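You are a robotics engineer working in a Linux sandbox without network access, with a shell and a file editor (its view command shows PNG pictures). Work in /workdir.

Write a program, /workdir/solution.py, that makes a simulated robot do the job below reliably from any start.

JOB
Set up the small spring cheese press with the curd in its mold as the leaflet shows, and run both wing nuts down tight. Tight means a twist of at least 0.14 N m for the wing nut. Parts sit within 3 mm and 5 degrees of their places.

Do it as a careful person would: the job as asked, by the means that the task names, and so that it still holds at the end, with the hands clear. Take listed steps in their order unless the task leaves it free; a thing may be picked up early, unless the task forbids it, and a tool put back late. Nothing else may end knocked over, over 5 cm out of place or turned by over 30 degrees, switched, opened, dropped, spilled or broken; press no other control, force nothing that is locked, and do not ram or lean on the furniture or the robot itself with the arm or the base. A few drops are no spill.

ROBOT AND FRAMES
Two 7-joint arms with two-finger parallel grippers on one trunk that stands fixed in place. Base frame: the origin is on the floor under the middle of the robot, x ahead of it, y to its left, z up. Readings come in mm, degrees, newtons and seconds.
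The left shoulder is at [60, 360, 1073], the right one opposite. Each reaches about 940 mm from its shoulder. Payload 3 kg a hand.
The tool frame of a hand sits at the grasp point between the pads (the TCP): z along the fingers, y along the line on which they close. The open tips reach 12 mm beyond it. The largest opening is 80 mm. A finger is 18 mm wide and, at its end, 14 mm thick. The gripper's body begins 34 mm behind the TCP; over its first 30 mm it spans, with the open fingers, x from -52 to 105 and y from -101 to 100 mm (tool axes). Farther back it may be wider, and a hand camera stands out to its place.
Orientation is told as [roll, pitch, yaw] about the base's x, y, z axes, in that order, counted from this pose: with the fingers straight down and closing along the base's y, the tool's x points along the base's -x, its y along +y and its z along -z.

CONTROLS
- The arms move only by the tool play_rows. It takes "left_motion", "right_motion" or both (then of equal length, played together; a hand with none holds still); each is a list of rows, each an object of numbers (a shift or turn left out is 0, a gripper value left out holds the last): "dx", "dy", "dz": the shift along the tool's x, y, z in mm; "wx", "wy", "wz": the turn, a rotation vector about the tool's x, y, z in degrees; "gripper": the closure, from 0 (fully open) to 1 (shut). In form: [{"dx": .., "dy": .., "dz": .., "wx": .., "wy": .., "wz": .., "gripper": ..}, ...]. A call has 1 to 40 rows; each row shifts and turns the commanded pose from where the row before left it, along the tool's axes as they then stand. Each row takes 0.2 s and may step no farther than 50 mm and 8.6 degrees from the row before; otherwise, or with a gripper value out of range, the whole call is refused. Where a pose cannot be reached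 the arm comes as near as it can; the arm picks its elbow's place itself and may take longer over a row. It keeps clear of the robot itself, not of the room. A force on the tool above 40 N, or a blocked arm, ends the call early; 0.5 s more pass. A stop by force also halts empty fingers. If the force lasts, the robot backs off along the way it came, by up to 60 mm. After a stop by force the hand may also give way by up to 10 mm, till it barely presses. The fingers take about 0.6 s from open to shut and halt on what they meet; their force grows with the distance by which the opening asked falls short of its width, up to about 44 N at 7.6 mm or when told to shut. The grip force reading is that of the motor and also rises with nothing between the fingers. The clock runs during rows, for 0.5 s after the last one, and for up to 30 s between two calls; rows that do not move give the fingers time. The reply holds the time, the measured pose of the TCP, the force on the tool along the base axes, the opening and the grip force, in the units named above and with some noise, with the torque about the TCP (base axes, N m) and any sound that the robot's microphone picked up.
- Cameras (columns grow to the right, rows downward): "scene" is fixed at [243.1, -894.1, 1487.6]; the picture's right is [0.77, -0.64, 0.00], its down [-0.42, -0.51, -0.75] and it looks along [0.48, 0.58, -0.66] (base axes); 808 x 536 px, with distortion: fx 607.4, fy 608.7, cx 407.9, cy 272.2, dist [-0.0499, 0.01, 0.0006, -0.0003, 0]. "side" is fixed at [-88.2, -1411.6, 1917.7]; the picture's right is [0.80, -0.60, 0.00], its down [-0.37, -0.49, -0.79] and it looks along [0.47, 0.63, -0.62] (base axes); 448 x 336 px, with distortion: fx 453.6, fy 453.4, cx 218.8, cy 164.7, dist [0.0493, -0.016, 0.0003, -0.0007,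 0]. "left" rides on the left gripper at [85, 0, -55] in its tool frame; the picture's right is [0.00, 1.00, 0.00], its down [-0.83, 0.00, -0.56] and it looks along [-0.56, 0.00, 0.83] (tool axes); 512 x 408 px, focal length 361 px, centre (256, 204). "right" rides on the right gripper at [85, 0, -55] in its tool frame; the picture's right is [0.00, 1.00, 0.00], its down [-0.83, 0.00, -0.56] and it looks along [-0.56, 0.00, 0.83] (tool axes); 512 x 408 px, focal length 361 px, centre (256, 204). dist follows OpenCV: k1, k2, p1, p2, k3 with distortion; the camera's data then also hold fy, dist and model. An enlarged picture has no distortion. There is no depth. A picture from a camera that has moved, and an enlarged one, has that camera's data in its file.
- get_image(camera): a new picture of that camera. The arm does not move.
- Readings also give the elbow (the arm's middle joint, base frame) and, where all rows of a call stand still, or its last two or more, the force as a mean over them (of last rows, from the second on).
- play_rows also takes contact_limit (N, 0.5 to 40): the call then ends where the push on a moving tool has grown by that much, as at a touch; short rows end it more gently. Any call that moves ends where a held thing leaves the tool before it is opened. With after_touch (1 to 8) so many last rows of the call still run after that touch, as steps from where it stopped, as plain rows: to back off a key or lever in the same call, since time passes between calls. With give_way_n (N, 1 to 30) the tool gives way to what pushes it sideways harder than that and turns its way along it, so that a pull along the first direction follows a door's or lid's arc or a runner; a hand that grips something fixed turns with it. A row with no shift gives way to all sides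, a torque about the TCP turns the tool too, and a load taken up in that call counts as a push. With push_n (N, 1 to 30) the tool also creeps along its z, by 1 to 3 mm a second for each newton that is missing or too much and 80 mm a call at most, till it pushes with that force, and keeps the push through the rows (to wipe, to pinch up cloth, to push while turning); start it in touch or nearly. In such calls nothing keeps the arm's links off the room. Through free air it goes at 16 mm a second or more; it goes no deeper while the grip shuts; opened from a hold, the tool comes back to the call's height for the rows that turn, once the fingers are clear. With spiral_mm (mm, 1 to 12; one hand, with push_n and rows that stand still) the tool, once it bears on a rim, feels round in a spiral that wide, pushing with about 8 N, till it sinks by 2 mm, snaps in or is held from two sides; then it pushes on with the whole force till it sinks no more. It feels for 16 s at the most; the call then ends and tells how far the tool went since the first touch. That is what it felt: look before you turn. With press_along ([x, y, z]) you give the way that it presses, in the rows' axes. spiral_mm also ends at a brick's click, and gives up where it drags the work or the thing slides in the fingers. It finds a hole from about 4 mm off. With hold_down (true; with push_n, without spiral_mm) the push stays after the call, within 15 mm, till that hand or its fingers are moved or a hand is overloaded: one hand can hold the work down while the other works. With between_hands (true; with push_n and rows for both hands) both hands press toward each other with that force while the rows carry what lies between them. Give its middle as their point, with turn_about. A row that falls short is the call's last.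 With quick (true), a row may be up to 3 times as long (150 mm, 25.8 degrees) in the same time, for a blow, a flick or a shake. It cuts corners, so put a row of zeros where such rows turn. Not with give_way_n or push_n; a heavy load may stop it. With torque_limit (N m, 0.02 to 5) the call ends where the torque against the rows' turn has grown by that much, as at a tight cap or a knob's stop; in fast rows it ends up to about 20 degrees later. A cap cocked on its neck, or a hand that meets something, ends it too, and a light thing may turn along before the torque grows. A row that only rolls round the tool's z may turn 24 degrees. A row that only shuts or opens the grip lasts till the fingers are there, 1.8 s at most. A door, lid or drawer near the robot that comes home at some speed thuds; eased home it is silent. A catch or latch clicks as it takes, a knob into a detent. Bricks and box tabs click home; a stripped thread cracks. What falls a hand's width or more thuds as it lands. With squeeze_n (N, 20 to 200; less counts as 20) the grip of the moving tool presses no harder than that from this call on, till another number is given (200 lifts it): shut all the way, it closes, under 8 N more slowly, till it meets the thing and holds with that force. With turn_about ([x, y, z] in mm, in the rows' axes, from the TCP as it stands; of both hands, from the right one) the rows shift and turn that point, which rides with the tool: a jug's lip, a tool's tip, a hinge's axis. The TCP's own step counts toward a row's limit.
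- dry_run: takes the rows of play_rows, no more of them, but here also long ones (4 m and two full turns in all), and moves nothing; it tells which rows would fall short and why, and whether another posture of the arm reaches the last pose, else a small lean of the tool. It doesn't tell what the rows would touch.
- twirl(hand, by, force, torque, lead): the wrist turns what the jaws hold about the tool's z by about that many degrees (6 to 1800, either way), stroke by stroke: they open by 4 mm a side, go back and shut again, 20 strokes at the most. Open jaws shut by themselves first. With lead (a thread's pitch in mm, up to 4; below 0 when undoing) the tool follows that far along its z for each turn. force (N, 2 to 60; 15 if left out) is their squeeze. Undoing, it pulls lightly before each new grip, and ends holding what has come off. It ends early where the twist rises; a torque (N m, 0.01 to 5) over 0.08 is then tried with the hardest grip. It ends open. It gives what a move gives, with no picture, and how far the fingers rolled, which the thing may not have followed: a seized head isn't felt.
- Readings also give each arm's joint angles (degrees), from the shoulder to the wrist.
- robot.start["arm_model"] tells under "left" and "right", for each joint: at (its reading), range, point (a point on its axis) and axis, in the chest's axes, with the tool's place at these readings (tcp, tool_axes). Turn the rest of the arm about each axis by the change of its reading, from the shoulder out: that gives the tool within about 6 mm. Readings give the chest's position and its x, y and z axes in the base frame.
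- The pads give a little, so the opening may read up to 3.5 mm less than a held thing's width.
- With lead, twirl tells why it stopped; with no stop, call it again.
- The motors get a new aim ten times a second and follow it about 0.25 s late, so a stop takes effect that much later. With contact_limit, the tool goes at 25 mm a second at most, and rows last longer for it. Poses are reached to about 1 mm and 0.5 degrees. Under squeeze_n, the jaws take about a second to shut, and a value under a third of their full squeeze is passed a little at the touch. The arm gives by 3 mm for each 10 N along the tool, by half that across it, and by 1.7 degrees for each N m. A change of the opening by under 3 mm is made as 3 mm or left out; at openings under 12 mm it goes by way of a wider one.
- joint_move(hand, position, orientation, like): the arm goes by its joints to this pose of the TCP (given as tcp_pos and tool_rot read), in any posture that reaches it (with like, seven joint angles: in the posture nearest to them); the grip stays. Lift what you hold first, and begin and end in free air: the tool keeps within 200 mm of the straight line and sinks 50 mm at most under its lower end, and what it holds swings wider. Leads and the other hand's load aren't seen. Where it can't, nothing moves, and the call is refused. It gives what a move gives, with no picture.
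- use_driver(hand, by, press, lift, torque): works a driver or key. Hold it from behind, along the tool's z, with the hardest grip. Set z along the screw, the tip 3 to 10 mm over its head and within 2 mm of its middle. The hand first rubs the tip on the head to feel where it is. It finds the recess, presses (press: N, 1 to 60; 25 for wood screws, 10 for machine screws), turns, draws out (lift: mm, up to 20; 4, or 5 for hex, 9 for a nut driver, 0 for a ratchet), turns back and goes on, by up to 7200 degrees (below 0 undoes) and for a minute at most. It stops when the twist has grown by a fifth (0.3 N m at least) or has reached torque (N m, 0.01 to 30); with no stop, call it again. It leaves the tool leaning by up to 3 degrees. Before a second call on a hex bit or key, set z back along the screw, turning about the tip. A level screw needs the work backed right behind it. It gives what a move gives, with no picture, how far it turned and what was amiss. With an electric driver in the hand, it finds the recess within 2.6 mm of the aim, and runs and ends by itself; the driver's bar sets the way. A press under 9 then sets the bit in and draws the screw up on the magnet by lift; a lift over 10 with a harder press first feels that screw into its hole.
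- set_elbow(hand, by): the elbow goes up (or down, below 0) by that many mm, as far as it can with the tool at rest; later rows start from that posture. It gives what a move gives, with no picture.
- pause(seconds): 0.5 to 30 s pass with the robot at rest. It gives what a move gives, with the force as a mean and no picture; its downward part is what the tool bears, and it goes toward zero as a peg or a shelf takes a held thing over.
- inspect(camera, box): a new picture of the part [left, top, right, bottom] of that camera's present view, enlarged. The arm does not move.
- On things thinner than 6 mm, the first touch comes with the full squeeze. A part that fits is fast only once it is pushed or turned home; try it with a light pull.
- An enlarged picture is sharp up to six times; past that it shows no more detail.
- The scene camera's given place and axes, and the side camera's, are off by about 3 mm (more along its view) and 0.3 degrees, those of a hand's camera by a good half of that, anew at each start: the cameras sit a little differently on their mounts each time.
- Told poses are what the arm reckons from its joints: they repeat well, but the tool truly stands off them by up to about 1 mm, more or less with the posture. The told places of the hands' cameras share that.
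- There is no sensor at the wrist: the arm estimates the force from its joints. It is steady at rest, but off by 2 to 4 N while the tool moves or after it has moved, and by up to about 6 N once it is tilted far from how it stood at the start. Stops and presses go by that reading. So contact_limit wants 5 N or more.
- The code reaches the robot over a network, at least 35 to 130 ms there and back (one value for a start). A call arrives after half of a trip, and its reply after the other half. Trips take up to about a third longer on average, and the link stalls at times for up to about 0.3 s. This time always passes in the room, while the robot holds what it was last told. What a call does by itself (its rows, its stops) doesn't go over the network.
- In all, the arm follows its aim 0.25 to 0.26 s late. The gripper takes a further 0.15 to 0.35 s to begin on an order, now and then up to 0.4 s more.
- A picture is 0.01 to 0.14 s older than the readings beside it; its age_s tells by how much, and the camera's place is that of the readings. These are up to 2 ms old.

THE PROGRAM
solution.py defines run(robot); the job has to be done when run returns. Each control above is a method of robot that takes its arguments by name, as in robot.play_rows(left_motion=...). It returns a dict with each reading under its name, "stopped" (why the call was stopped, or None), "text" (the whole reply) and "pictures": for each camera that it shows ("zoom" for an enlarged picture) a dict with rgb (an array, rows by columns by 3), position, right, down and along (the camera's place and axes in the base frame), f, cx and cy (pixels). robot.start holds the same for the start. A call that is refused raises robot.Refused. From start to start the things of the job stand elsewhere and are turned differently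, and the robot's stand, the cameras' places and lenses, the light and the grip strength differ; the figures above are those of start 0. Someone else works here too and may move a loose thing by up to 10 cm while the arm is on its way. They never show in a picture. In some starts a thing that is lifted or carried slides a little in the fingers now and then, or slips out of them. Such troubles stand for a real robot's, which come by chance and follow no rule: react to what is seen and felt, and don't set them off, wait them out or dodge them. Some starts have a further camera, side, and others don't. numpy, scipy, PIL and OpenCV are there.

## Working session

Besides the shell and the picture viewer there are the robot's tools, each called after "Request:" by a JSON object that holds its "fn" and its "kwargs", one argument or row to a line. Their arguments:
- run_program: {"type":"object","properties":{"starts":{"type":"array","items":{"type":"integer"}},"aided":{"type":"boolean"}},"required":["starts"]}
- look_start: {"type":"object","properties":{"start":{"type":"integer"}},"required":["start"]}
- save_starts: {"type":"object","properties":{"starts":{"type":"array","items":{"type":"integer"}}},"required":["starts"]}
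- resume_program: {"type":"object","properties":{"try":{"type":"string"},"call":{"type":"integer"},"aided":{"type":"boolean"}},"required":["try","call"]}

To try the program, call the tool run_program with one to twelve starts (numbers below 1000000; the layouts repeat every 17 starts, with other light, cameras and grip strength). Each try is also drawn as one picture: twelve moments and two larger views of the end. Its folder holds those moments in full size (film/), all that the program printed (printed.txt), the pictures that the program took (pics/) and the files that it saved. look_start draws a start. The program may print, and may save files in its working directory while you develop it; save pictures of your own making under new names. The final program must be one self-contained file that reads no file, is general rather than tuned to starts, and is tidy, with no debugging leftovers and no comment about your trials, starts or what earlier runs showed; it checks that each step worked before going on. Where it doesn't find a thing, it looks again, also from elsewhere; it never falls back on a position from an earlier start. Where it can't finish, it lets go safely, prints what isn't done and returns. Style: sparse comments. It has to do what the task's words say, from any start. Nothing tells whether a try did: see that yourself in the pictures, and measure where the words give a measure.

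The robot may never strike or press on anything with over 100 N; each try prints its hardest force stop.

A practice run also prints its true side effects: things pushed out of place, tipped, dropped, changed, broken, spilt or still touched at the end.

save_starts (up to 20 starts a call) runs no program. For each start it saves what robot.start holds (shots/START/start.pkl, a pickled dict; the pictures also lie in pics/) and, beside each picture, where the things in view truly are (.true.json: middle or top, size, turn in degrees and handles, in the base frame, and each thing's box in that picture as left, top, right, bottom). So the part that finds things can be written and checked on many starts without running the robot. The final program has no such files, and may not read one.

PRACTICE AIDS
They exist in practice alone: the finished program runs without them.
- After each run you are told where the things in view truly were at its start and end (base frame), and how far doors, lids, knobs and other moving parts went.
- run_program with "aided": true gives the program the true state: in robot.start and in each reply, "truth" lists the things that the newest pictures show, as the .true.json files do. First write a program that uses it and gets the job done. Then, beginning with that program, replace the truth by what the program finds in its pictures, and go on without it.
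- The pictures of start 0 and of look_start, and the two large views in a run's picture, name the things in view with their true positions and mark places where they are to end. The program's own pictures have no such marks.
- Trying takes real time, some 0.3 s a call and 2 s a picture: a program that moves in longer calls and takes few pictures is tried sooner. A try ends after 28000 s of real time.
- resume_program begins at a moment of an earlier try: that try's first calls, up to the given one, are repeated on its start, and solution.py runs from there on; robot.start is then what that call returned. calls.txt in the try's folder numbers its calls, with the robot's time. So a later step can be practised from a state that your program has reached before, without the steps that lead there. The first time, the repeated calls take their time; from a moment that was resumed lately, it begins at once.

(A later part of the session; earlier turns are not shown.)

```bash
cd /workdir; cat src/f_plan.py src/g_look.py
```

```text
# ---------------------------------------------------------------- planning

ALL_ROUND = tuple(range(0, 360, 15))

# The turns at which the jaws may close on each thing, and its holds: the point pinched, the width there, its depth on the pads.
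HOLDS = {'base': (ALL_ROUND, [((0, 0, ROD_TOP - 13), 8, 3)]),
         'dish': (ALL_ROUND, [((0, y, z), 2, 7) for z in (17, 20) for y in (-47, 47)]),
         'mold': (ALL_ROUND, [((0, 0, z), 58.5, 3) for z in (48, 32)]),
         'curd': (ALL_ROUND, [((0, 0, z), 49.5, 6) for z in (34, 22)]),
         'follower': (ALL_ROUND, [((0, 0, 26), 16, 6), ((0, 0, 7), 50.7, 6)]),
         'pusher': (ALL_ROUND, [((0, 0, z), 47, 3) for z in (20, 15)]),
         'bar': ((0, 180), [((x, 0, 7.5), 32, 5.5) for x in (0, -15, 15)]),
         'cup': (ALL_ROUND, [((0, 0, 6), 25, 7)]),
         'spring': (ALL_ROUND, [((0, 0, z), 16.6, 5) for z in (20, 14)]),
         'washer': (ALL_ROUND, [((0, 0, 1.25), 25, 8.5)]),
         'nut': ((90, 270), [((0, 0, 13), 38.5, 5)])}
# Things that lie may also be taken by their ends: the middle between these, the width there and the depth on the pads.
ENDS = {'mold': (30, 60, 0), 'curd': (21, 42, 0), 'pusher': (15, 30, 0), 'cup': (5.5, 11, 4), 'spring': (14, 28, 5), 'nut': (7.2, 14.4, 5)}
SHOVE, TRAIL = 45, 160

Grasp = collections.namedtuple('Grasp', 'cost arm tool width opening')
Release = collections.namedtuple('Release', 'cost tool fall final')
# Poses where a thing is to go, their costs, how far it may be let fall there, and from what height it comes down.
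Goal = collections.namedtuple('Goal', 'poses costs fall rise')


def spun(T, angles):
    return T @ np.array([pose(R=turn(UP, a)) for a in angles])


def plumb_strain(arm, points):
    return arm.strain(shifted(spun(pose(R=tool_axes(0)), (0, 120, 240)), points[..., None, :])).min(-1)


@functools.lru_cache(None)
def ways_to_hold(kind):
    """Tool poses in the frame of a thing, with the widths held and their costs."""
    spins, holds = HOLDS[kind]
    axis = pose([*RODS[0], 0]) if kind == 'base' else pose()
    holds = [(spun(axis, spins) @ pose(pinch), width, depth, 0.3 * rank) for rank, (pinch, width, depth) in enumerate(holds)]
    if kind in ENDS:
        middle, width, depth = ENDS[kind]
        holds.append((np.array([pose(middle * UP, turn([1, 0, 0], a)) for a in (-90, 90)]), width, depth, 1.5))
    skin, ways = SHAPES[kind].skin(3), []
    for (frames, width, depth, cost), pitch in itertools.product(holds, range(-180, 180, 4)):
        tools = frames @ pose(R=tool_axes(0, pitch)) @ pose([0, 0, -depth])
        points = apply(inverse(tools[0]), skin)
        if PALM.distance(points).min() > 3 and fingers(round(width + 14)).distance(points).min() > 1:
            ways.append((tools, width, cost))
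    return ways


def squared_up(thing):
    """A thing's pose, turned about its own axis so that level jaws are among the ways to hold it."""
    T, axis = thing.pose, thing.pose[:3, 2]
    if 10 < lean(T) < 170 and (thing.shape.round or 50 < lean(T) < 130):
        level = unit(np.cross(UP, axis))
        level *= 1 if level @ T[:3, 0] > 0 else -1
        if thing.shape.round or between(level, T[:3, 0]) < 30:
            return pose(T[:3, 3], np.c_[level, np.cross(axis, level), axis])
    return T


class Planner:
    """Chooses how to take a thing and where to let it go; doubt shuffles the choices after a failure."""

    def __init__(self, scene, arms, thing, goal, doubt=0.0):
        self.scene, self.arms, self.thing, self.goal, self.doubt = scene, arms, thing, goal, doubt
        self.terrain = scene.terrain(without=[thing])
        self.ends = [T[:3, 3] for T in (goal.poses[:1] if goal else [t.pose for t in scene.reserved[-1:]])]
        self.random = np.random.default_rng(int(100 * doubt))

    def jitter(self, costs):
        return costs + self.doubt * self.random.random(np.shape(costs))

    def looseness(self, tool, width):
        """The cost of catching the thing only with the rim of a pad."""
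        x, y, z = apply(inverse(tool) @ self.thing.pose, self.thing.shape.skin(2)).T
        inside = np.minimum(TIP - z, 9 - np.abs(x))
        purchase = min(inside[np.abs(side * y - width / 2) < 4].max(initial=0) for side in (-1, 1))
        return max(5 - purchase, 0) ** 2 if purchase > 2.5 else np.inf

    def grasps(self, arm):
        frame, found = squared_up(self.thing), []
        way = min(length(arm.tool[:3, 3] - self.thing.middle) / 400, 1.2)
        for tools, width, cost in ways_to_hold(self.thing.kind):
            tools = frame @ tools
            tools = tools[(slant(tools) < 55) & (np.abs(tools[:, 2, 1]) < 0.4)]
            costs = cost + arm.strain(tools) + (slant(tools) / 45) ** 2 + (tools[:, 2, 1] / 0.25) ** 2 + apart(tools, arm.tool) / 150 + way
            tools, costs = tools[np.isfinite(costs)], self.jitter(costs[np.isfinite(costs)])
            options = []
            for spare in (14, 7) if len(tools) else ():
                widths = [width, min(width + spare, FULLY_OPEN)]
                lift = np.maximum(0.3 - self.terrain.headroom(arm, tools, widths), 0)
                cramped = self.terrain.headroom(arm, tools, widths, 3) + lift < 0
                total = np.where(lift < 4.2, costs + 0.06 * lift ** 2 + cramped + (spare < 10), np.inf)
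                i = total.argmin()
                tool = raised(tools[i], lift[i])
                if np.isfinite(total[i]):
                    options.append(Grasp(total[i] + self.looseness(tool, width), arm, tool, *widths))
            found += sorted((g for g in options if np.isfinite(g.cost)), key=lambda g: g.cost)[:1]
        return found

    def release(self, arm, load, width, goal, final):
        """The best of a goal's poses for a thing that sits in the hand as load does."""
        tools = goal.poses @ inverse(load)
        costs = goal.costs + np.maximum(arm.strain(tools), arm.strain(raised(tools, goal.rise))) + (slant(tools) / 40) ** 2
        if final and self.thing.kind == 'nut':
            turned = shifted(pose(R=turn(UP, 180)) @ shifted(tools, -self.ends[0]), self.ends[0])
            costs = costs + arm.strain(turned) + np.abs(arm.posture(tools)[2] - 100) / 30 + np.where(slant(tools) > 10, np.inf, slant(tools) / 6)
        costs = np.where(slant(tools) < 66, self.jitter(costs), np.inf)
        order = np.argsort(costs)[:np.isfinite(costs).sum()]
        best = Release(np.inf, None, 0, final)
        for chunk in np.array_split(order[:1500], 1 + min(len(order), 1500) // 100):
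            if not len(chunk) or costs[chunk[0]] > best.cost:
                break
            widths = [width, min(width + 8, FULLY_OPEN)]
            fall = np.maximum(0.8 - self.terrain.headroom(arm, tools[chunk], widths), 0)
            cramped = self.terrain.headroom(arm, tools[chunk], widths, 3) + fall < 0
            total = np.where(fall <= goal.fall, costs[chunk] + fall / goal.fall + 0.5 * cramped, np.inf)
            i = total.argmin()
            if total[i] < best.cost:
                best = Release(total[i], tools[chunk[i]], fall[i], final)
        return best

    def spots(self):
        """Flat, free places on the table and the boards, with their costs."""
        terrain, size = self.scene.terrain([self.thing], self.scene.reserved), self.thing.shape.radius
        rows, columns = self.scene.top.shape
        points = np.stack(np.meshgrid(np.arange(0, columns, 15), np.arange(0, rows, 15), [0.0]), -1).reshape(-1, 3)
        points[:, :2] += self.scene.origin
        points[:, 2] = terrain.height(points)
        lowest = terrain.height(points[:, None] + ring(min(size + 8, 40), 0, count=12)[0]).min(1)
        room = int(size + 14) if size < 40 else int(size + 6)
        good = (self.scene.inland(points) > max(size + 15, 55)) & (terrain.height(points, room) < lowest + 1.5)
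        points = points[good & (points[:, 2] < self.scene.table + BOARD + 2)]
        costs = (sum(np.linalg.norm(points - p, axis=1) for p in [self.thing.middle] + self.ends) / 400
                 + 3 * np.maximum(1 - self.scene.inland(points) / 110, 0)
                 + (terrain.height(points, 70) > points[:, 2] + 20) + (terrain.height(points, 110) > points[:, 2] + 90))
        costs += np.min([self.onward(points, yaw, 0) for yaw in (0, 180)], axis=0).clip(0, 3)
        order = np.argsort(self.jitter(costs))[:80]
        return points[order], costs[order]

    def onward(self, points, yaw, tilt, terrain=None, last=True):
        """The cost of gripping again at these points; the last grip must be made by an arm that reaches the goal."""
        tools = shifted(pose(R=tool_axes(yaw, tilt)), points + 20 * UP)
        width = min(2 * self.thing.shape.radius + 10, 64)
        costs = []
        for arm in self.arms:
            onward = sum(plumb_strain(arm, end) for end in self.ends) if last else 0
            blocked = terrain.headroom(arm, tools, [width]) < 0 if terrain else False
            costs.append(np.where(blocked, np.inf, arm.strain(tools) + onward))
        return np.min(costs, axis=0)

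    @functools.lru_cache(None)
    def next_grips(self, rest):
        """For each turn and spot, the cost of the next grip on a thing left upright or lying."""
        terrain, free = self.scene.terrain([self.thing], self.scene.reserved), self.thing.shape.round and not rest
        ways = ((0, 46, 0), (180, -30, 0)) if rest else ((0, 0, 0), (0, 28, 1.5)) if free else ((0, 0, 0), (180, 0, 0))
        costs = np.min([[self.onward(self.spots[0], yaw + flip, tilt, terrain, not rest) + toll for yaw in ALL_ROUND]
                        for flip, tilt, toll in ways], axis=0)
        return np.broadcast_to(np.sort(costs, axis=0)[1], costs.shape) if free else costs

    def rests(self, load, rest):
        """Poses for setting a held thing down, upright or lying, to take it afresh."""
        shape = self.thing.shape
        turned = {tilt: pose(R=tool_axes(0, tilt)) @ load for tilt in range(-32, 52, 4)}
        misses = {tilt: np.hypot(lean(T) - rest, 0 if shape.round else 0.4 * (between(T[:3, 0], UP) - 90)) for tilt, T in turned.items()}
        allowed = 25 if rest else STEADY[self.thing.kind]
        tilts = sorted((t for t in misses if misses[t] < allowed), key=lambda t: (misses[t] / 12) ** 2 + (t / 45) ** 2)[:4]
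        poses, costs = [np.zeros((0, 4, 4))], [np.zeros(0)]
        for tilt, yaw in itertools.product(tilts, ALL_ROUND):
            R = tool_axes(yaw, tilt) @ load[:3, :3]
            origin = np.r_[-(R @ shape.middle)[:2], 0.3 - (shape.corners @ R.T)[:, 2].min()]
            poses.append(shifted(pose(origin, R), self.spots[0]))
            next_yaw = bearing(R[:, 2]) if rest else yaw
            costs.append(self.spots[1] + self.next_grips(rest)[round(next_yaw / 15) % 24] + 1.5 * (misses[tilt] / allowed) ** 2)
        return Goal(np.concatenate(poses), np.concatenate(costs), 2.0, 50)

    def stages(self):
        """Straight to the goal, else stood up on the way, else laid down the better way round."""
        if self.goal:
            yield 0, lambda load: self.goal
        if self.thing.kind != 'base':
            yield 5, lambda load: self.rests(load, 0)
        if self.thing.kind in ENDS and lean(self.thing.pose) > 45:
            yield 11, lambda load: self.rests(load, 90)

    def onward_from(self, grasps, loads):
        best = np.inf, None, None
        for (toll, goal), (grasp, load) in itertools.product(self.stages(), list(zip(grasps, loads))):
            if toll + grasp.cost < best[0]:
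                release = self.release(grasp.arm, load, grasp.width, goal(load), toll == 0)
                if toll + grasp.cost + release.cost < best[0]:
                    best = toll + grasp.cost + release.cost, grasp, release
        return best[1:]

    def grasp(self):
        grasps = sorted((g for arm in self.arms for g in self.grasps(arm)), key=lambda g: g.cost)
        return self.onward_from(grasps, [inverse(g.tool) @ self.thing.pose for g in grasps])[0]

    def let_go(self, arm):
        return self.onward_from([Grasp(0, arm, arm.tool, arm.width, 0)], [arm.load])[1]

    def shove(self):
        """The arm and the ends of a level push with shut fingers that brings the thing into the open."""
        middle, skin = self.thing.middle, apply(self.thing.pose, self.thing.shape.skin(2))
        skin[:, 2] = np.maximum(skin[:, 2], self.terrain.height(skin[skin[:, 2].argmin()]))
        best = np.inf, None
        for way in ALL_ROUND:
            along, across = ((skin - middle) @ heading(way + a) for a in (0, 90))
            end = middle + SHOVE * heading(way)
            if self.scene.inland(end) < 30 or min(self.terrain.gap(skin + d * heading(way), 0) for d in range(10, SHOVE + 10, 5)) < -3:
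                continue
            crowded = np.mean([self.terrain.height(end, int(self.thing.shape.radius) + m) > skin[:, 2].min() + 5 for m in range(0, 30, 5)])
            crowded += max(1 - self.scene.inland(end) / 70, 0)
            line = middle + np.outer(np.linspace(along.min() - 14, along[np.abs(across) < 14].min() - 9 + SHOVE, 12), heading(way))
            for arm, flip, tilt in itertools.product(self.arms, (0, 180), (0, 20)):
                tools = shifted(pose(R=tool_axes(way + flip, tilt)), line)
                tools = raised(tools, 1.5 - self.terrain.headroom(arm, tools, [0]).min())
                bite = skin[np.abs(across) < 10, 2].max() - tools[0, 2, 3] + TIP
                cost = self.jitter(arm.strain(tools).max() + 4 * crowded + 6 / bite + tilt / 20) if bite > 1.5 else np.inf
                if cost < best[0]:
                    best = cost, (arm, tools[0], tools[-1], end)
        return best[1]


def in_the_way(scene, arms, path):
    """The small things that the base would run into, or that would lie too close to its rods to be taken."""
    for thing in scene.things:
        gaps = [base.distance(apply(thing.pose, thing.shape.corners)).min() for base in path]
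        if thing.shape.radius < 30 and min(gaps) < 150:
            planner = Planner(scene, arms, thing, None)
            planner.terrain = scene.terrain([scene.base, thing], path[-1:])
            cramped = gaps[-1] < 150 and (min((g.cost for arm in arms for g in planner.grasps(arm)), default=9) > 4.5
                                          or (thing.kind == 'nut' and lean(thing.pose) > 20))
            if min(gaps) < 20 or cramped:
                yield thing


def site_costs(scene, arms, poses):
    """How hard it is for the arms to work from straight above on the base in each pose."""
    points = apply_all(poses, np.array([(*RODS[0], ROD_TOP), (*RODS[1], ROD_TOP), (0, 0, 60)]))
    strains = np.array([plumb_strain(arm, points) for arm in arms])
    beyond = np.linalg.norm(points[None, ..., :2] - np.array([arm.shoulder[:2] for arm in arms])[:, None, None], axis=-1) / 100
    strains = np.where(np.isfinite(strains), strains, beyond)
    return 2 * strains.sum(-1).min(0) + np.minimum(strains[..., :2].min(-1), 2).sum(0) + np.minimum(strains[..., 2], 1).sum(0)


def best_haul(scene, arms, doubt):
    """The poses through which to draw the base by its first rod, like a cart, if that brings it to a better place."""
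    base, small = scene.base, [t for t in scene.things if t.shape.radius < 30]
    here = site_costs(scene, arms, base.pose[None])[0]
    if here < 2.5:
        return None
    terrain, cluttered = scene.terrain([base] + small), scene.terrain([base])
    xs, ys = (np.arange(0, n, 10) + o for n, o in zip(scene.top.shape[::-1], scene.origin))
    targets = np.stack(np.meshgrid(xs, ys, [scene.table]), -1).reshape(-1, 3)
    outline, share, paths = base.shape.solids[0].skin(20), np.linspace(0, 1, 9), []
    for start in spun(base.pose, (0, 180)):
        rod, front = apply(start, [*RODS[0], 0]), bearing(-start[:3, 0])
        for way in targets[scene.inland(targets) > 50] - rod:
            off = np.radians(wrap(bearing(way) - front))
            if abs(off) < 1.7 and 15 < length(way) < 400:
                yaws = off - 2 * np.arctan(np.tan(off / 2) * np.exp(-length(way) * share / TRAIL))
                moves = np.tile(pose(rod), (len(share), 1, 1))
                moves[:, :3, :3] = Rotation.from_rotvec(np.outer(yaws, UP)).as_matrix()
                paths.append(shifted(moves @ pose(-rod) @ start, np.outer(share, way)))
    paths = np.array(paths).reshape(-1, len(share), 4, 4)
    swept, sites = apply_all(paths[:, 1:], outline), site_costs(scene, arms, paths[:, -1])
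    useful = (sites < here - 1) & (terrain.height(swept, 3).max((1, 2)) < scene.table + 3) & (scene.inland(swept[:, -1]).min(1) > 22)
    paths, swept = paths[useful], swept[useful]
    costs = (sites[useful] + np.linalg.norm((paths[:, -1] - paths[:, 0])[:, :3, 3], axis=1) / 400
             + sum((terrain.height(swept[:, 2:], margin).max(2) > scene.table + 3).mean(1) for margin in (10, 20, 35))
             + 1.5 * (cluttered.height(swept, 25) > terrain.height(swept, 25) + 1).any((1, 2))
             + np.maximum(1 - scene.inland(swept[:, -1]).min(1) / 50, 0) + doubt * np.random.default_rng(0).random(len(paths)))
    return paths[costs.argmin()] if len(paths) else None


# ---------------------------------------------------------------- moving and looking

PARKING = {'left': (450, 450, 1080), 'right': (450, -450, 1080)}
SURVEY = {'left': (-30, 110, 250), 'right': (-170, -320, -470, -620)}
SURVEY_ROWS, SURVEY_HEIGHT = (670, 850), 1100
SURE, SEEN = 0.33, 0.25


class Lost(Trouble):
    """A thing is not where it was."""

    def __init__(self, thing):
        super().__init__(f'the {thing.kind} is not where it was')
        self.thing = thing


class Looker:
    """Moves the two hands over the table, one at a time, and keeps track of the things on it."""

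    def __init__(self, robot):
        self.robot, self.scene = robot, None
        self.arms = [Arm(robot, side) for side in ('left', 'right')]

    def park(self, arm):
        if length(arm.aim[:3, 3] - PARKING[arm.side]) > 10:
            self.go(arm, pose(PARKING[arm.side], tool_axes(0)))

    def travel(self, arm, goal):
        for other in self.arms:
            if other is not arm:
                self.park(other)
        self.go(arm, goal)

    def headroom(self, arm, tools, margin):
        terrain = self.scene.terrain(without=[arm.held])
        room = terrain.headroom(arm, tools, [arm.width], margin)
        if arm.held:
            room = np.minimum(room, terrain.gap(apply_all(tools @ arm.load, arm.held.shape.skin(8)), margin + 2))
        return room

    def over(self, arm, goals):
        """A way through the goals that rises over whatever stands between them."""
        if not self.scene:
            return goals
        line = np.array(arm.track(goals, 12, 5))
        room = self.headroom(arm, line, 10)
        if room.min() > 12:
            return goals
        level = (line[:, 2, 3] - room).max() + 18
        return [raised(T, max(level - T[2, 3], 0)) for T in [arm.aim] + goals] + goals[-1:]

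    def go(self, arm, goal):
        easy = pose(np.r_[arm.shoulder[:2] + 620 * unit((goal[:3, 3] - arm.shoulder)[:2]), goal[2, 3] + 60], tool_axes(twist(goal)))
        for goals in ([goal], [easy, goal], [pose(PARKING[arm.side], tool_axes(0)), goal]):
            way = self.over(arm, goals)
            if np.isfinite(arm.strain(np.array(arm.track(way, 40, 15)[3:-1] or way))).all() and arm.reaches(way):
                break
        else:
            way = self.over(arm, [goal])
            if not arm.reaches(way):
                arm.raise_elbow()
                raise Trouble('the arm finds no way there')
        arm.move(*way)
        arm.raise_elbow()

    def survey(self, near=None, shift=(0, 0)):
        """Plumb views of the whole table, or of the part near a point."""
        views = []
        for arm in self.arms:
            ys, (front, back) = SURVEY[arm.side], SURVEY_ROWS
            eyes = np.array([(front, y, SURVEY_HEIGHT) for y in ys] + [(back, y, SURVEY_HEIGHT) for y in ys[::-1]]) + np.r_[shift, 0]
            marks = []
            for eye in (e for e in eyes if near is None or length((e - near)[:2]) < 230):
                tools = np.array([pose(eye - R @ CAMERA[:3, 3], R) for R in (tool_axes(yaw, PLUMB_TILT) for yaw in ALL_ROUND)])
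                self.travel(arm, tools[(3 * arm.strain(tools) + np.abs(arm.posture(tools)[2] - arm.posture(arm.tool)[2]) / 180).argmin()])
                if not self.scene and len(marks) < 6:
                    marks += [arm.view(apply(arm.tool, [9, side * 48, 2]), 20) for side in (-1, 1)]
                views.append((arm, arm.view(), arm.mount))
            if marks:
                arm.calibrate(marks)
        for arm, view, mount in views:
            view.shift(view.camera[:3, :3] @ CAMERA[:3, :3].T @ (arm.mount - mount))
        return Mosaic([view for _, view, _ in views])

    def vantages(self, arm, thing, turns, covers):
        """The cost and the two tool poses, alike in their turn, that show a thing best from either side."""
        spots = np.array([(u * d, v * d, d) for d in np.add((100, 135, 185, 255), 1.2 * thing.shape.radius)
                          for u in (-0.36, -0.2, 0, 0.2, 0.36) for v in (-0.3, -0.1, 0.1)])
        tools = np.array([shifted(pose(thing.middle, R), -apply(CAMERA, spots) @ R.T) for R in turns])
        costs = arm.strain(tools) + spots[:, 2] / 130 + np.abs(spots[:, 1] / spots[:, 2] + 0.1)
        ok = np.isfinite(costs)
        costs[ok] += np.where(self.headroom(arm, tools[ok], 8) < 10, np.inf, 0)
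        aside = np.outer((1, -1), 3 * spots[:, 0] / spots[:, 2])
        turning = apart(tools[:, 0], arm.tool) / 150
        best = np.inf, []
        for i in np.argsort((costs[:, None] + aside).min(-1).sum(-1) + turning)[:3]:
            for j in np.flatnonzero(np.isfinite(costs[i])):
                sight = arm.sight(tools[i, j], covers)
                whole = thing.shape.edges(apply(inverse(thing.pose), sight.eye))[0]
                costs[i, j] += 5 * (1 - len(sight.outline(thing.shape, thing.pose)[0]) / len(whole)) ** 1.5
            total = (costs[i] + aside).min(-1).sum() + turning[i]
            if total < best[0]:
                best = total, sorted(tools[i, (costs[i] + aside).argmin(-1)], key=lambda T: length((T - arm.tool)[:3, 3]))
        return best

    def picture(self, arm, thing):
        return arm.view(thing.middle, 1.15 * thing.shape.radius + 12, self.scene.covers(thing.middle, [thing, arm.held]))

    def examine(self, thing, arm=None, axes=None):
        """Two close pictures of a thing, by the given arm and with its tool's axes as given if that can be."""
        covers = self.scene.covers(thing.middle, [thing] + [a.held for a in self.arms])
        cost, tools = self.vantages(arm, thing, [axes], covers) if arm else (np.inf, [])
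        if cost > 8:
            turns = [tool_axes(yaw, tilt) for yaw in ALL_ROUND[::2] for tilt in (15, PLUMB_TILT)]
            for other in [arm] if arm else self.arms:
                found = self.vantages(other, thing, turns, covers)
                extra = 2 + length((thing.middle - other.tool[:3, 3])[:2]) / 300
                if found[0] + extra < cost:
                    cost, tools, arm = found[0] + extra, found[1], other
        if not tools:
            raise Trouble(f'no hand can look at the {thing.kind}')
        views = []
        for tool in tools:
            self.travel(arm, tool)
            views.append(self.picture(arm, thing))
        return views

    def recognise(self, thing, views):
        """Finds in close pictures how a loose thing rests."""
        kind, middle = thing.kind, thing.middle
        guesses = [thing.pose]
        if kind == 'base':
            rod = apply(thing.pose, [*RODS[0], 0])
            guesses = [rotated(self.scene.on_table(thing.pose), turn(UP, yaw), rod) for yaw in (0, -6, 6, -12, 12)]
        starts = [shifted(T, (x, y, 0)) for T in guesses for x, y in itertools.product((0, -7, 7), repeat=2)]
        if kind in LEANS:
            point = colour_middle(kind, middle, views) if kind in COLOURS else middle
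            starts += resting_poses(kind, point, np.unique(self.scene.floors(point, 0.6 * thing.shape.radius)))
        T, score = identify(kind, starts, views)
        if score < SEEN:
            raise Lost(thing)
        if kind == 'base':
            self.scene.move_press(T @ inverse(thing.pose))
        thing.pose = T

    def take_stock(self, mosaic, kind):
        """Adds the things of a kind that show in a survey, and tells whether all are known now."""
        missing = STOCK[kind] - len(self.scene.all(kind))
        for T, score in self.scene.candidates(kind, mosaic, missing + 3):
            thing = Thing(kind, T)
            if missing and not any(t.claims(kind, thing.middle) for t in self.scene.things):
                self.scene.things.append(thing)
                try:
                    if score < SURE or kind in ('nut', 'spring'):
                        self.recognise(thing, self.examine(thing))
                    missing -= 1
                except Trouble:
                    self.scene.things.remove(thing)
        return not missing

    def search(self, kind, near=None):
        for where in ([{'near': near}] if near is not None else []) + [{}, {'shift': (-60, 70)}, {'shift': (25, -70)}]:
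            if self.take_stock(self.survey(**where), kind):
                return
        raise Trouble(f'no {kind} is to be found')

    def look_round(self):
        mosaic = self.survey()
        self.scene = Scene(mosaic)
        for kind in STOCK:
            self.take_stock(mosaic, kind)
            if kind == 'mold board' and self.scene.things:
                self.scene.table = float(np.mean([t.pose[2, 3] for t in self.scene.things]))
```

```bash
cd /workdir; cat src/h_work.py; cat dev/run_all.py dev/mk.sh dev/res.sh dev/t5.py dev/sim0.py dev/cp.py
```

```text
# ---------------------------------------------------------------- handling the parts

# What leads each part into place; the heights over the table of its foot there and where it is first led;
# how far it may be let fall, and how far off centre and aslant it may look once it is seated.
Seat = collections.namedtuple('Seat', 'guide foot mouth fall play lean')
SEATS = {'dish': Seat('rods', RECESS, SLAB, 1.5, 2.8, 1.6), 'mold': Seat('dish', 20, 27, 2, 3, 3), 'curd': Seat('mold', 20, 80, 38, 4.5, 6),
         'follower': Seat('mold', 62, 80, 6, 3.5, 4.5), 'pusher': Seat('follower', 74, 94, 6, 3.5, 4.5),
         'bar': Seat('rods', 104, ROD_TOP, 8, 3, 3), 'cup': Seat('rod', 118, ROD_TOP, 25, 3, 6),
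         'spring': Seat('rod', 120, ROD_TOP, 6, 4, 8), 'washer': Seat('rod', 148, ROD_TOP, 5, 3, 8),
         'nut': Seat('rod', ROD_TOP - 2, ROD_TOP, 1, 3, 6)}
# The curd is only nipped to this width; the small parts are squeezed with this force.
CURD_GRIP, LIGHT_SQUEEZE, FULL_SQUEEZE = 45.0, 20, 200
TRIES = 9


class Handler(Looker):
    """Picks things up and puts them down."""

    def carrier(self):
        return next((arm for arm in self.arms if arm.held), None)

    def feel(self, arm):
        """Finds how the held thing sits between the pads."""
        thing = arm.held
        if arm.width < max(arm.held_width - 5, 1):
            raise Trouble(f'the {thing.kind} has left the hand')
        near = apply(arm.load, thing.shape.middle) if thing.shape.radius < 45 else np.array([0, 0, 10.0])
        view = arm.view(apply(arm.tool, near), min(1.15 * thing.shape.radius + 8, 70), past_load=False)
        axes, T = arm.tool[:3, :3], arm.tool @ arm.load
        starts = [shifted(rotated(T, turn(axes[:, 1], pitch), arm.tool[:3, 3]), axes @ (x, 0, z))
                  for pitch, x, z in itertools.product((0, -15, 15), (0, -4, 4), (0, -4, 4, 9))]
        fits = [Fit(thing.shape, start, [view], (2, 0.4, 2, 3, 6, 3), axes=axes) for start in starts]
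        stayed = fits[0].refine(1.0, 0.6, 0.4, 0.25)
        slid = best_fit(fits[1:], (2.0, 1.2, 0.7, 0.4, 0.25))
        fit = slid if slid.gain > 1.15 * stayed.gain + 0.2 else stayed
        self.fit = fit, stayed, slid, view
        if fit.score < SEEN:
            raise Trouble(f'the {thing.kind} does not show in the hand')
        arm.load = inverse(arm.tool) @ fit.pose

    def shove(self, thing, doubt):
        push = Planner(self.scene, self.arms, thing, None, doubt).shove()
        if not push:
            raise Trouble(f'no hand can take the {thing.kind} where it lies')
        arm, start, stop, end = push
        self.travel(arm, raised(start, 45))
        arm.grip(0)
        arm.settle(raised(start, 20))
        if arm.lower(start[2, 3]):
            arm.follow(arm.track([shifted(arm.aim, (stop - start)[:3, 3])], 4), contact_limit=10)
            thing.pose = shifted(thing.pose, end - thing.middle)
        arm.move(raised(shifted(arm.aim, 3 * unit((start - stop)[:3, 3])), 45))
        arm.grip(FULLY_OPEN)

    def size_up(self, thing, goal, doubt):
        """Looks at a thing from where the hand will come, until the way to take it is settled."""
        grasp = Planner(self.scene, self.arms, thing, goal(), doubt).grasp()
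        for looks in range(6):
            views = self.examine(thing, grasp.arm, grasp.tool[:3, :3]) if grasp else self.examine(thing)
            self.recognise(thing, views)
            before, grasp = grasp, Planner(self.scene, self.arms, thing, goal(), doubt).grasp()
            if not grasp:
                self.shove(thing, doubt)
            elif before and grasp.arm is before.arm and (looks or apart(grasp.tool, before.tool) < 20):
                return grasp, views
        raise Trouble(f'no hand can take the {thing.kind} where it lies')

    def take(self, thing, goal, doubt):
        grasp, views = self.size_up(thing, goal, doubt)
        arm, seen = grasp.arm, thing.pose
        clear = np.clip(apply(seen, thing.shape.corners)[:, 2].max() - grasp.tool[2, 3] + 20, 12, 45)
        self.travel(arm, raised(grasp.tool, clear + 25))
        if thing.kind != 'base':
            self.confirm(thing, views + [self.picture(arm, thing)])
        tool = shifted(grasp.tool, thing.middle - apply(seen, thing.shape.middle))
        arm.grip(grasp.opening)
        arm.settle(raised(tool, clear))
        if not arm.lower(tool[2, 3]) and arm.tool[2, 3] > tool[2, 3] + 2.5:
            raise Trouble(f'the fingers met something on the way to the {thing.kind}')
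        nip = grasp.width + CURD_GRIP - 49.5 if thing.kind == 'curd' else 0
        arm.grip(nip, squeeze_n=LIGHT_SQUEEZE if thing.shape.radius < 25 else FULL_SQUEEZE)
        if not nip and not -min(4.5, grasp.width / 2) < arm.width - grasp.width < 2.5:
            arm.grip(grasp.opening)
            raise Trouble(f'the jaws did not close on the {thing.kind} as they should')
        arm.held, arm.load, arm.held_width = thing, inverse(arm.tool) @ thing.pose, arm.width
        arm.load[1, 3] -= (inverse(arm.tool) @ tool)[1, 3]
        return arm

    def pick_up(self, thing, goal, doubt):
        arm = self.take(thing, goal, doubt)
        arm.move(raised(arm.aim, 25))
        self.feel(arm)

    def confirm(self, thing, views):
        """Refines a pose with a last picture that must still show the thing there."""
        fit = Fit(thing.shape, thing.pose, views, (3, 3, 3, 4, 4, 4)).refine(0.7, 0.4, 0.25)
        if Fit(thing.shape, fit.pose, views[-1:], (1, 1, 0.5, 1, 1, 1)).refine(0.4, 0.25).score < 0.5 * fit.score:
            raise Lost(thing)
        thing.pose = fit.pose

    def line_up(self, arm, goal, doubt):
        """Holds a thing just over the place where it is to be let go."""
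        for _ in range(3):
            release = Planner(self.scene, self.arms, arm.held, goal, doubt).let_go(arm)
            if not release:
                raise Trouble(f'there is no way to put the {arm.held.kind} down')
            place, rise = release.tool @ arm.load, goal.rise if release.final else 20
            self.travel(arm, raised(release.tool, rise))
            self.feel(arm)
            tool = place @ inverse(arm.load)
            if apart(tool, release.tool) < 4 and length((tool - release.tool)[:3, 3]) < 3:
                arm.settle(raised(tool, rise - 8))
                return release._replace(tool=tool)
        raise Trouble(f'the {arm.held.kind} keeps sliding in the fingers')

    def let_go(self, arm, rest=None):
        thing = arm.held
        thing.pose = arm.tool @ arm.load if rest is None else rest
        arm.held = None
        arm.grip(min(arm.width + 9, FULLY_OPEN))
        arm.move(raised(arm.aim, np.clip(apply(thing.pose, thing.shape.corners)[:, 2].max() - arm.tool[2, 3] + 30, 25, 70)))
        arm.grip(FULLY_OPEN)
        return thing

    def find_guide(self, arm, guide, axes):
        """Looks at the part that leads the next one, and moves what is known of the press to match."""
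        views = self.examine(guide, arm, axes)
        starts = [shifted(guide.pose, (x, y, 0)) for x, y in itertools.product((0, -5, 5), repeat=2)]
        fit = best_fit([Fit(guide.shape, T, views, (4, 4, 1.5, 0.5, 0.5, 2)) for T in starts], (2.0, 1.2, 0.7, 0.4, 0.25))
        self.fit = fit, views
        if fit.score < SEEN:
            raise Lost(self.scene.base)
        return (fit.pose - guide.pose)[:3, 3]

    def find_seat(self, arm, kind, rod, axes):
        scene, guide = self.scene, SEATS[kind].guide
        if guide == 'rods':
            tips = np.array([scene.rod(i).pose[:3, 3] for i in (0, 1)])
            found = tips + [self.find_guide(arm, scene.rod(i), axes) for i in (0, 1)]
            if abs(length(found[1] - found[0]) - length(tips[1] - tips[0])) > 2:
                raise Lost(scene.base)
            turned = turn(UP, bearing(found[1] - found[0]) - bearing(tips[1] - tips[0]))
            scene.move_press(shifted(rotated(pose(), turned, tips.mean(0)), (found - tips).mean(0)))
        else:
            scene.move_press(pose(self.find_guide(arm, scene.rod(rod) if guide == 'rod' else scene.all(guide)[0], axes)))

    def seat(self, kind, rod):
        """The pose in which a part belongs on the press as it stands now."""
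        base, seat = self.scene.base.pose, SEATS[kind]
        if seat.guide in STOCK:
            over = self.scene.all(seat.guide)[0].pose[:2, 3]
        else:
            over = (base if rod is None else self.scene.rod(rod).pose)[:2, 3]
        return pose(np.r_[over, base[2, 3] + seat.foot], turn(UP, bearing(base[:3, 0])))

    def seat_goal(self, kind, rod):
        seat = SEATS[kind]
        poses = spun(self.seat(kind, rod), (0, 180) if kind == 'bar' else ALL_ROUND)
        return Goal(poses, np.zeros(len(poses)), seat.fall, seat.mouth - seat.foot + 12)

    def is_seated(self, thing, rod):
        miss = apply(thing.pose, thing.shape.height * UP) - apply(self.seat(thing.kind, rod), thing.shape.height * UP)
        return length(miss[:2]) < SEATS[thing.kind].play and abs(miss[2]) < 3 and lean(thing.pose) < SEATS[thing.kind].lean

    def check_seat(self, thing, rod, arm):
        views = self.examine(thing, arm, arm.aim[:3, :3])
        starts = [shifted(thing.pose, by) for by in itertools.product((0, -1.7, 1.7), repeat=3)]
        thing.pose, score = identify(thing.kind, starts, views, 0.7)
        shaded = thing.kind == 'curd'
        if score < (SURE / 2 if shaded else SURE) or not self.is_seated(thing, rod):
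            self.recognise(thing, views)
        if not self.is_seated(thing, rod):
            raise Trouble(f'the {thing.kind} does not sit right')
        thing.placed = True

    def insert(self, arm, release, rod):
        kind = arm.held.kind
        seat, bottom = SEATS[kind], release.tool[2, 3] + release.fall
        for level in sorted({max(release.tool[2, 3] + seat.mouth - seat.foot - 4, bottom), bottom}, reverse=True):
            if not arm.lower(level, 8 if level > bottom else 4) and arm.tool[2, 3] > bottom + 2.5:
                raise Trouble(f'the {kind} does not go in')
        self.check_seat(self.let_go(arm, release.tool @ arm.load), rod, arm)

    def set_down(self, arm, release):
        arm.lower(release.tool[2, 3] + release.fall)
        thing = self.let_go(arm)
        self.recognise(thing, self.examine(thing, arm, arm.aim[:3, :3]))

    def recover(self, trouble, search):
        print(f'trying again: {trouble}')
        for arm in self.arms:
            arm.rest(1.0)
            if arm.held:
                try:
                    self.feel(arm)
                except Trouble:
                    lost = arm.held
                    lost.pose = arm.tool @ arm.load
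                    lost.pose[2, 3] = self.scene.floors(lost.middle, 0)[0]
                    arm.held, trouble = None, Lost(lost)
            if self.headroom(arm, arm.aim, 5) < 15:
                arm.move(raised(arm.aim, 20 - self.headroom(arm, arm.aim, 0).clip(-70, 0)))
            if not arm.held:
                arm.grip(FULLY_OPEN)
        if search and isinstance(trouble, Lost):
            self.find_again(trouble.thing)

    def find_again(self, thing):
        was = thing.pose
        self.scene.things.remove(thing)
        self.search(thing.kind, thing.middle)
        if thing.kind == 'base':
            found = self.scene.base.pose
            found = min(spun(found, (0, 180)), key=lambda T: apart(T, was))
            self.scene.base.pose = was
            self.scene.move_press(found @ inverse(was))

    def persist(self, step, search=True):
        """Repeats a step, told how many tries have failed, until it reports that it is done."""
        failures, trouble = 0, None
        while failures < TRIES:
            try:
                if trouble:
                    self.recover(trouble, search)
                trouble = None
                if step(0.6 * failures):
                    return
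                failures += 0.25
            except Trouble as error:
                failures, trouble = failures + 1, error
        raise trouble or Trouble('there is no headway')
def run(robot):
    flow(Assembler(robot))
# usage: sh dev/mk.sh [extra files...] ; stdin is appended
cat /workdir/src/[a-y]_*.py /workdir/dev/tail.py "$@" - > /workdir/solution.py; python3 -m py_compile /workdir/solution.py
# res.sh run checkpoint [upto]: build a solution that resumes there, print the call number
sh dev/mk.sh <<X
def run(robot):
    flow(restore(robot,'/workdir/runs/$1/cp_$2.pkl'),'$2',$([ -n "$3" ] && echo "'$3'" || echo None))
X
t=$(grep "CHECKPOINT $2 " runs/$1/log.txt | awk '{print $5}'); grep " $t s pause" runs/$1/calls.txt
# plans for every part on the given layouts, after the haul
import sys; sys.path.insert(0,'/workdir/dev')
from sim0 import *
def carry(w,t,goal):
        txt=''; sc=w.scene
        for n in range(5):
            P=Planner(sc,w.arms,t,goal); gs=sorted((g for a in w.arms for g in P.grasps(a)),key=lambda g:g.cost)
            g,rel=P.onward_from(gs,[inverse(g.tool)@t.pose for g in gs])
            if not g:
                sh=P.shove()
                if not sh: txt+='!!NONE(n%d)'%len(gs); break
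                txt+='>'; t.pose=shifted(t.pose,(sh[3]-t.middle)*0.7); t.pose[2,3]+=sc.floors(t.middle,0)[0]-apply(t.pose,t.shape.corners)[:,2].min(); continue
            txt+='%s%.0f'%(g.arm.side[0],g.cost+rel.cost)
            if rel.final: break
            T=rel.tool@inverse(g.tool)@t.pose; txt+='~' if lean(T)>45 else '_'
            if lean(T)<45: T=pose(np.r_[apply(T,t.shape.middle)[:2],sc.floors(T[:3,3],0)[0]],turn(UP,bearing(T[:3,0])))
            t.pose=T
            if goal is None: break
        return txt
for s in map(int,sys.argv[1:]):
    w=offline(s); sc=w.scene; out=[]
    for a in w.arms: a.tool=a.aim=pose(PARKING[a.side],tool_axes(0))
    for _ in range(3):
        p=best_haul(sc,w.arms,0)
        if p is None: break
        sc.reserved=[Thing('base',T) for T in p]
        for n in range(8):
            t=next(in_the_way(sc,w.arms,sc.reserved),None)
            if not t: break
            out.append('('+t.kind[:3]+':'+carry(w,t,None)+')')
        sc.base.pose=p[-1]
    sc.reserved=[]
    for k,r in [(k,None) for k in ('dish','mold','curd','follower','pusher','bar')]+[(k,r) for k in ('cup','spring','washer','nut') for r in (0,1)]:
        side=0 if r is None else np.sign(sc.rod(r).pose[1,3]-sc.rod(1-r).pose[1,3])
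        t=max(sc.loose(k),key=lambda t:side*t.pose[1,3]); txt=carry(w,t,w.seat_goal(k,r))
        t.pose=w.seat(k,r); t.placed=True; out.append(k[:3]+':'+txt)
    print(s,ps(sc.base.pose)[:-5],' '.join(o for o in out if len(o)>6),flush=True)
# offline stand-ins for planning tests
import sys; sys.path.insert(0,'/workdir/dev')
from lib import *
import os,time
class Fake:
    def __init__(s,start): s.start=pickle.load(open(f'/workdir/shots/{start}/start.pkl','rb'))
    def get_image(s,camera): return s.start
def offline(s):
    w=Assembler(Fake(s)); f=f'/workdir/data/scene{s}.pkl'
    if not os.path.exists(f):
        m=Mosaic(survey_views(s)); w.scene=Scene(m); w.scene.table=745.
        for k,n in STOCK.items():
            for T,score in w.scene.candidates(k,m,n+2)[:n]: w.scene.things.append(Thing(k,T))
        pickle.dump(dict(w.scene.__dict__,things=[(t.kind,t.pose) for t in w.scene.things]),open(f,'wb'))
    w.scene=Scene.__new__(Scene); w.scene.__dict__=pickle.load(open(f,'rb')); w.scene.things=[Thing(*t) for t in w.scene.things]
    return w
import sys; sys.path.insert(0,'/workdir/dev')
from sim0 import *
def fromcp(run,name):
    sc,arms=pickle.load(open(f'/workdir/runs/{run}/cp_{name}.pkl','rb'))
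    w=Assembler.__new__(Assembler); w.robot=None; w.scene=Scene.__new__(Scene); w.scene.__dict__=sc
    things=[]
    for d in sc['things']:
        t=Thing(d['kind'],d['pose']); t.__dict__.update(d); things.append(t)
    w.scene.things=things; w.arms=[]
    for d in arms:
        a=Arm.__new__(Arm); a.__dict__=d; a.robot=None; a.held=None if d['held'] is None else things[d['held']]; w.arms.append(a)
    return w
def draw(scene,pts=(),path='/tmp/show.png'):
    t=scene.terrain().maps[0]-scene.table
    im=np.uint8(np.clip(60+np.sqrt(t.clip(0,200))*14,0,255)); im=cv2.cvtColor(im,cv2.COLOR_GRAY2BGR); im[scene.top==0,1]//=2
    for p in pts: cv2.circle(im,tuple(np.int32(p[:2]-scene.origin)),3,(0,0,255),-1)
    im=np.ascontiguousarray(im.transpose(1,0,2)[::-1,::-1]); cv2.imwrite(path,im)
```

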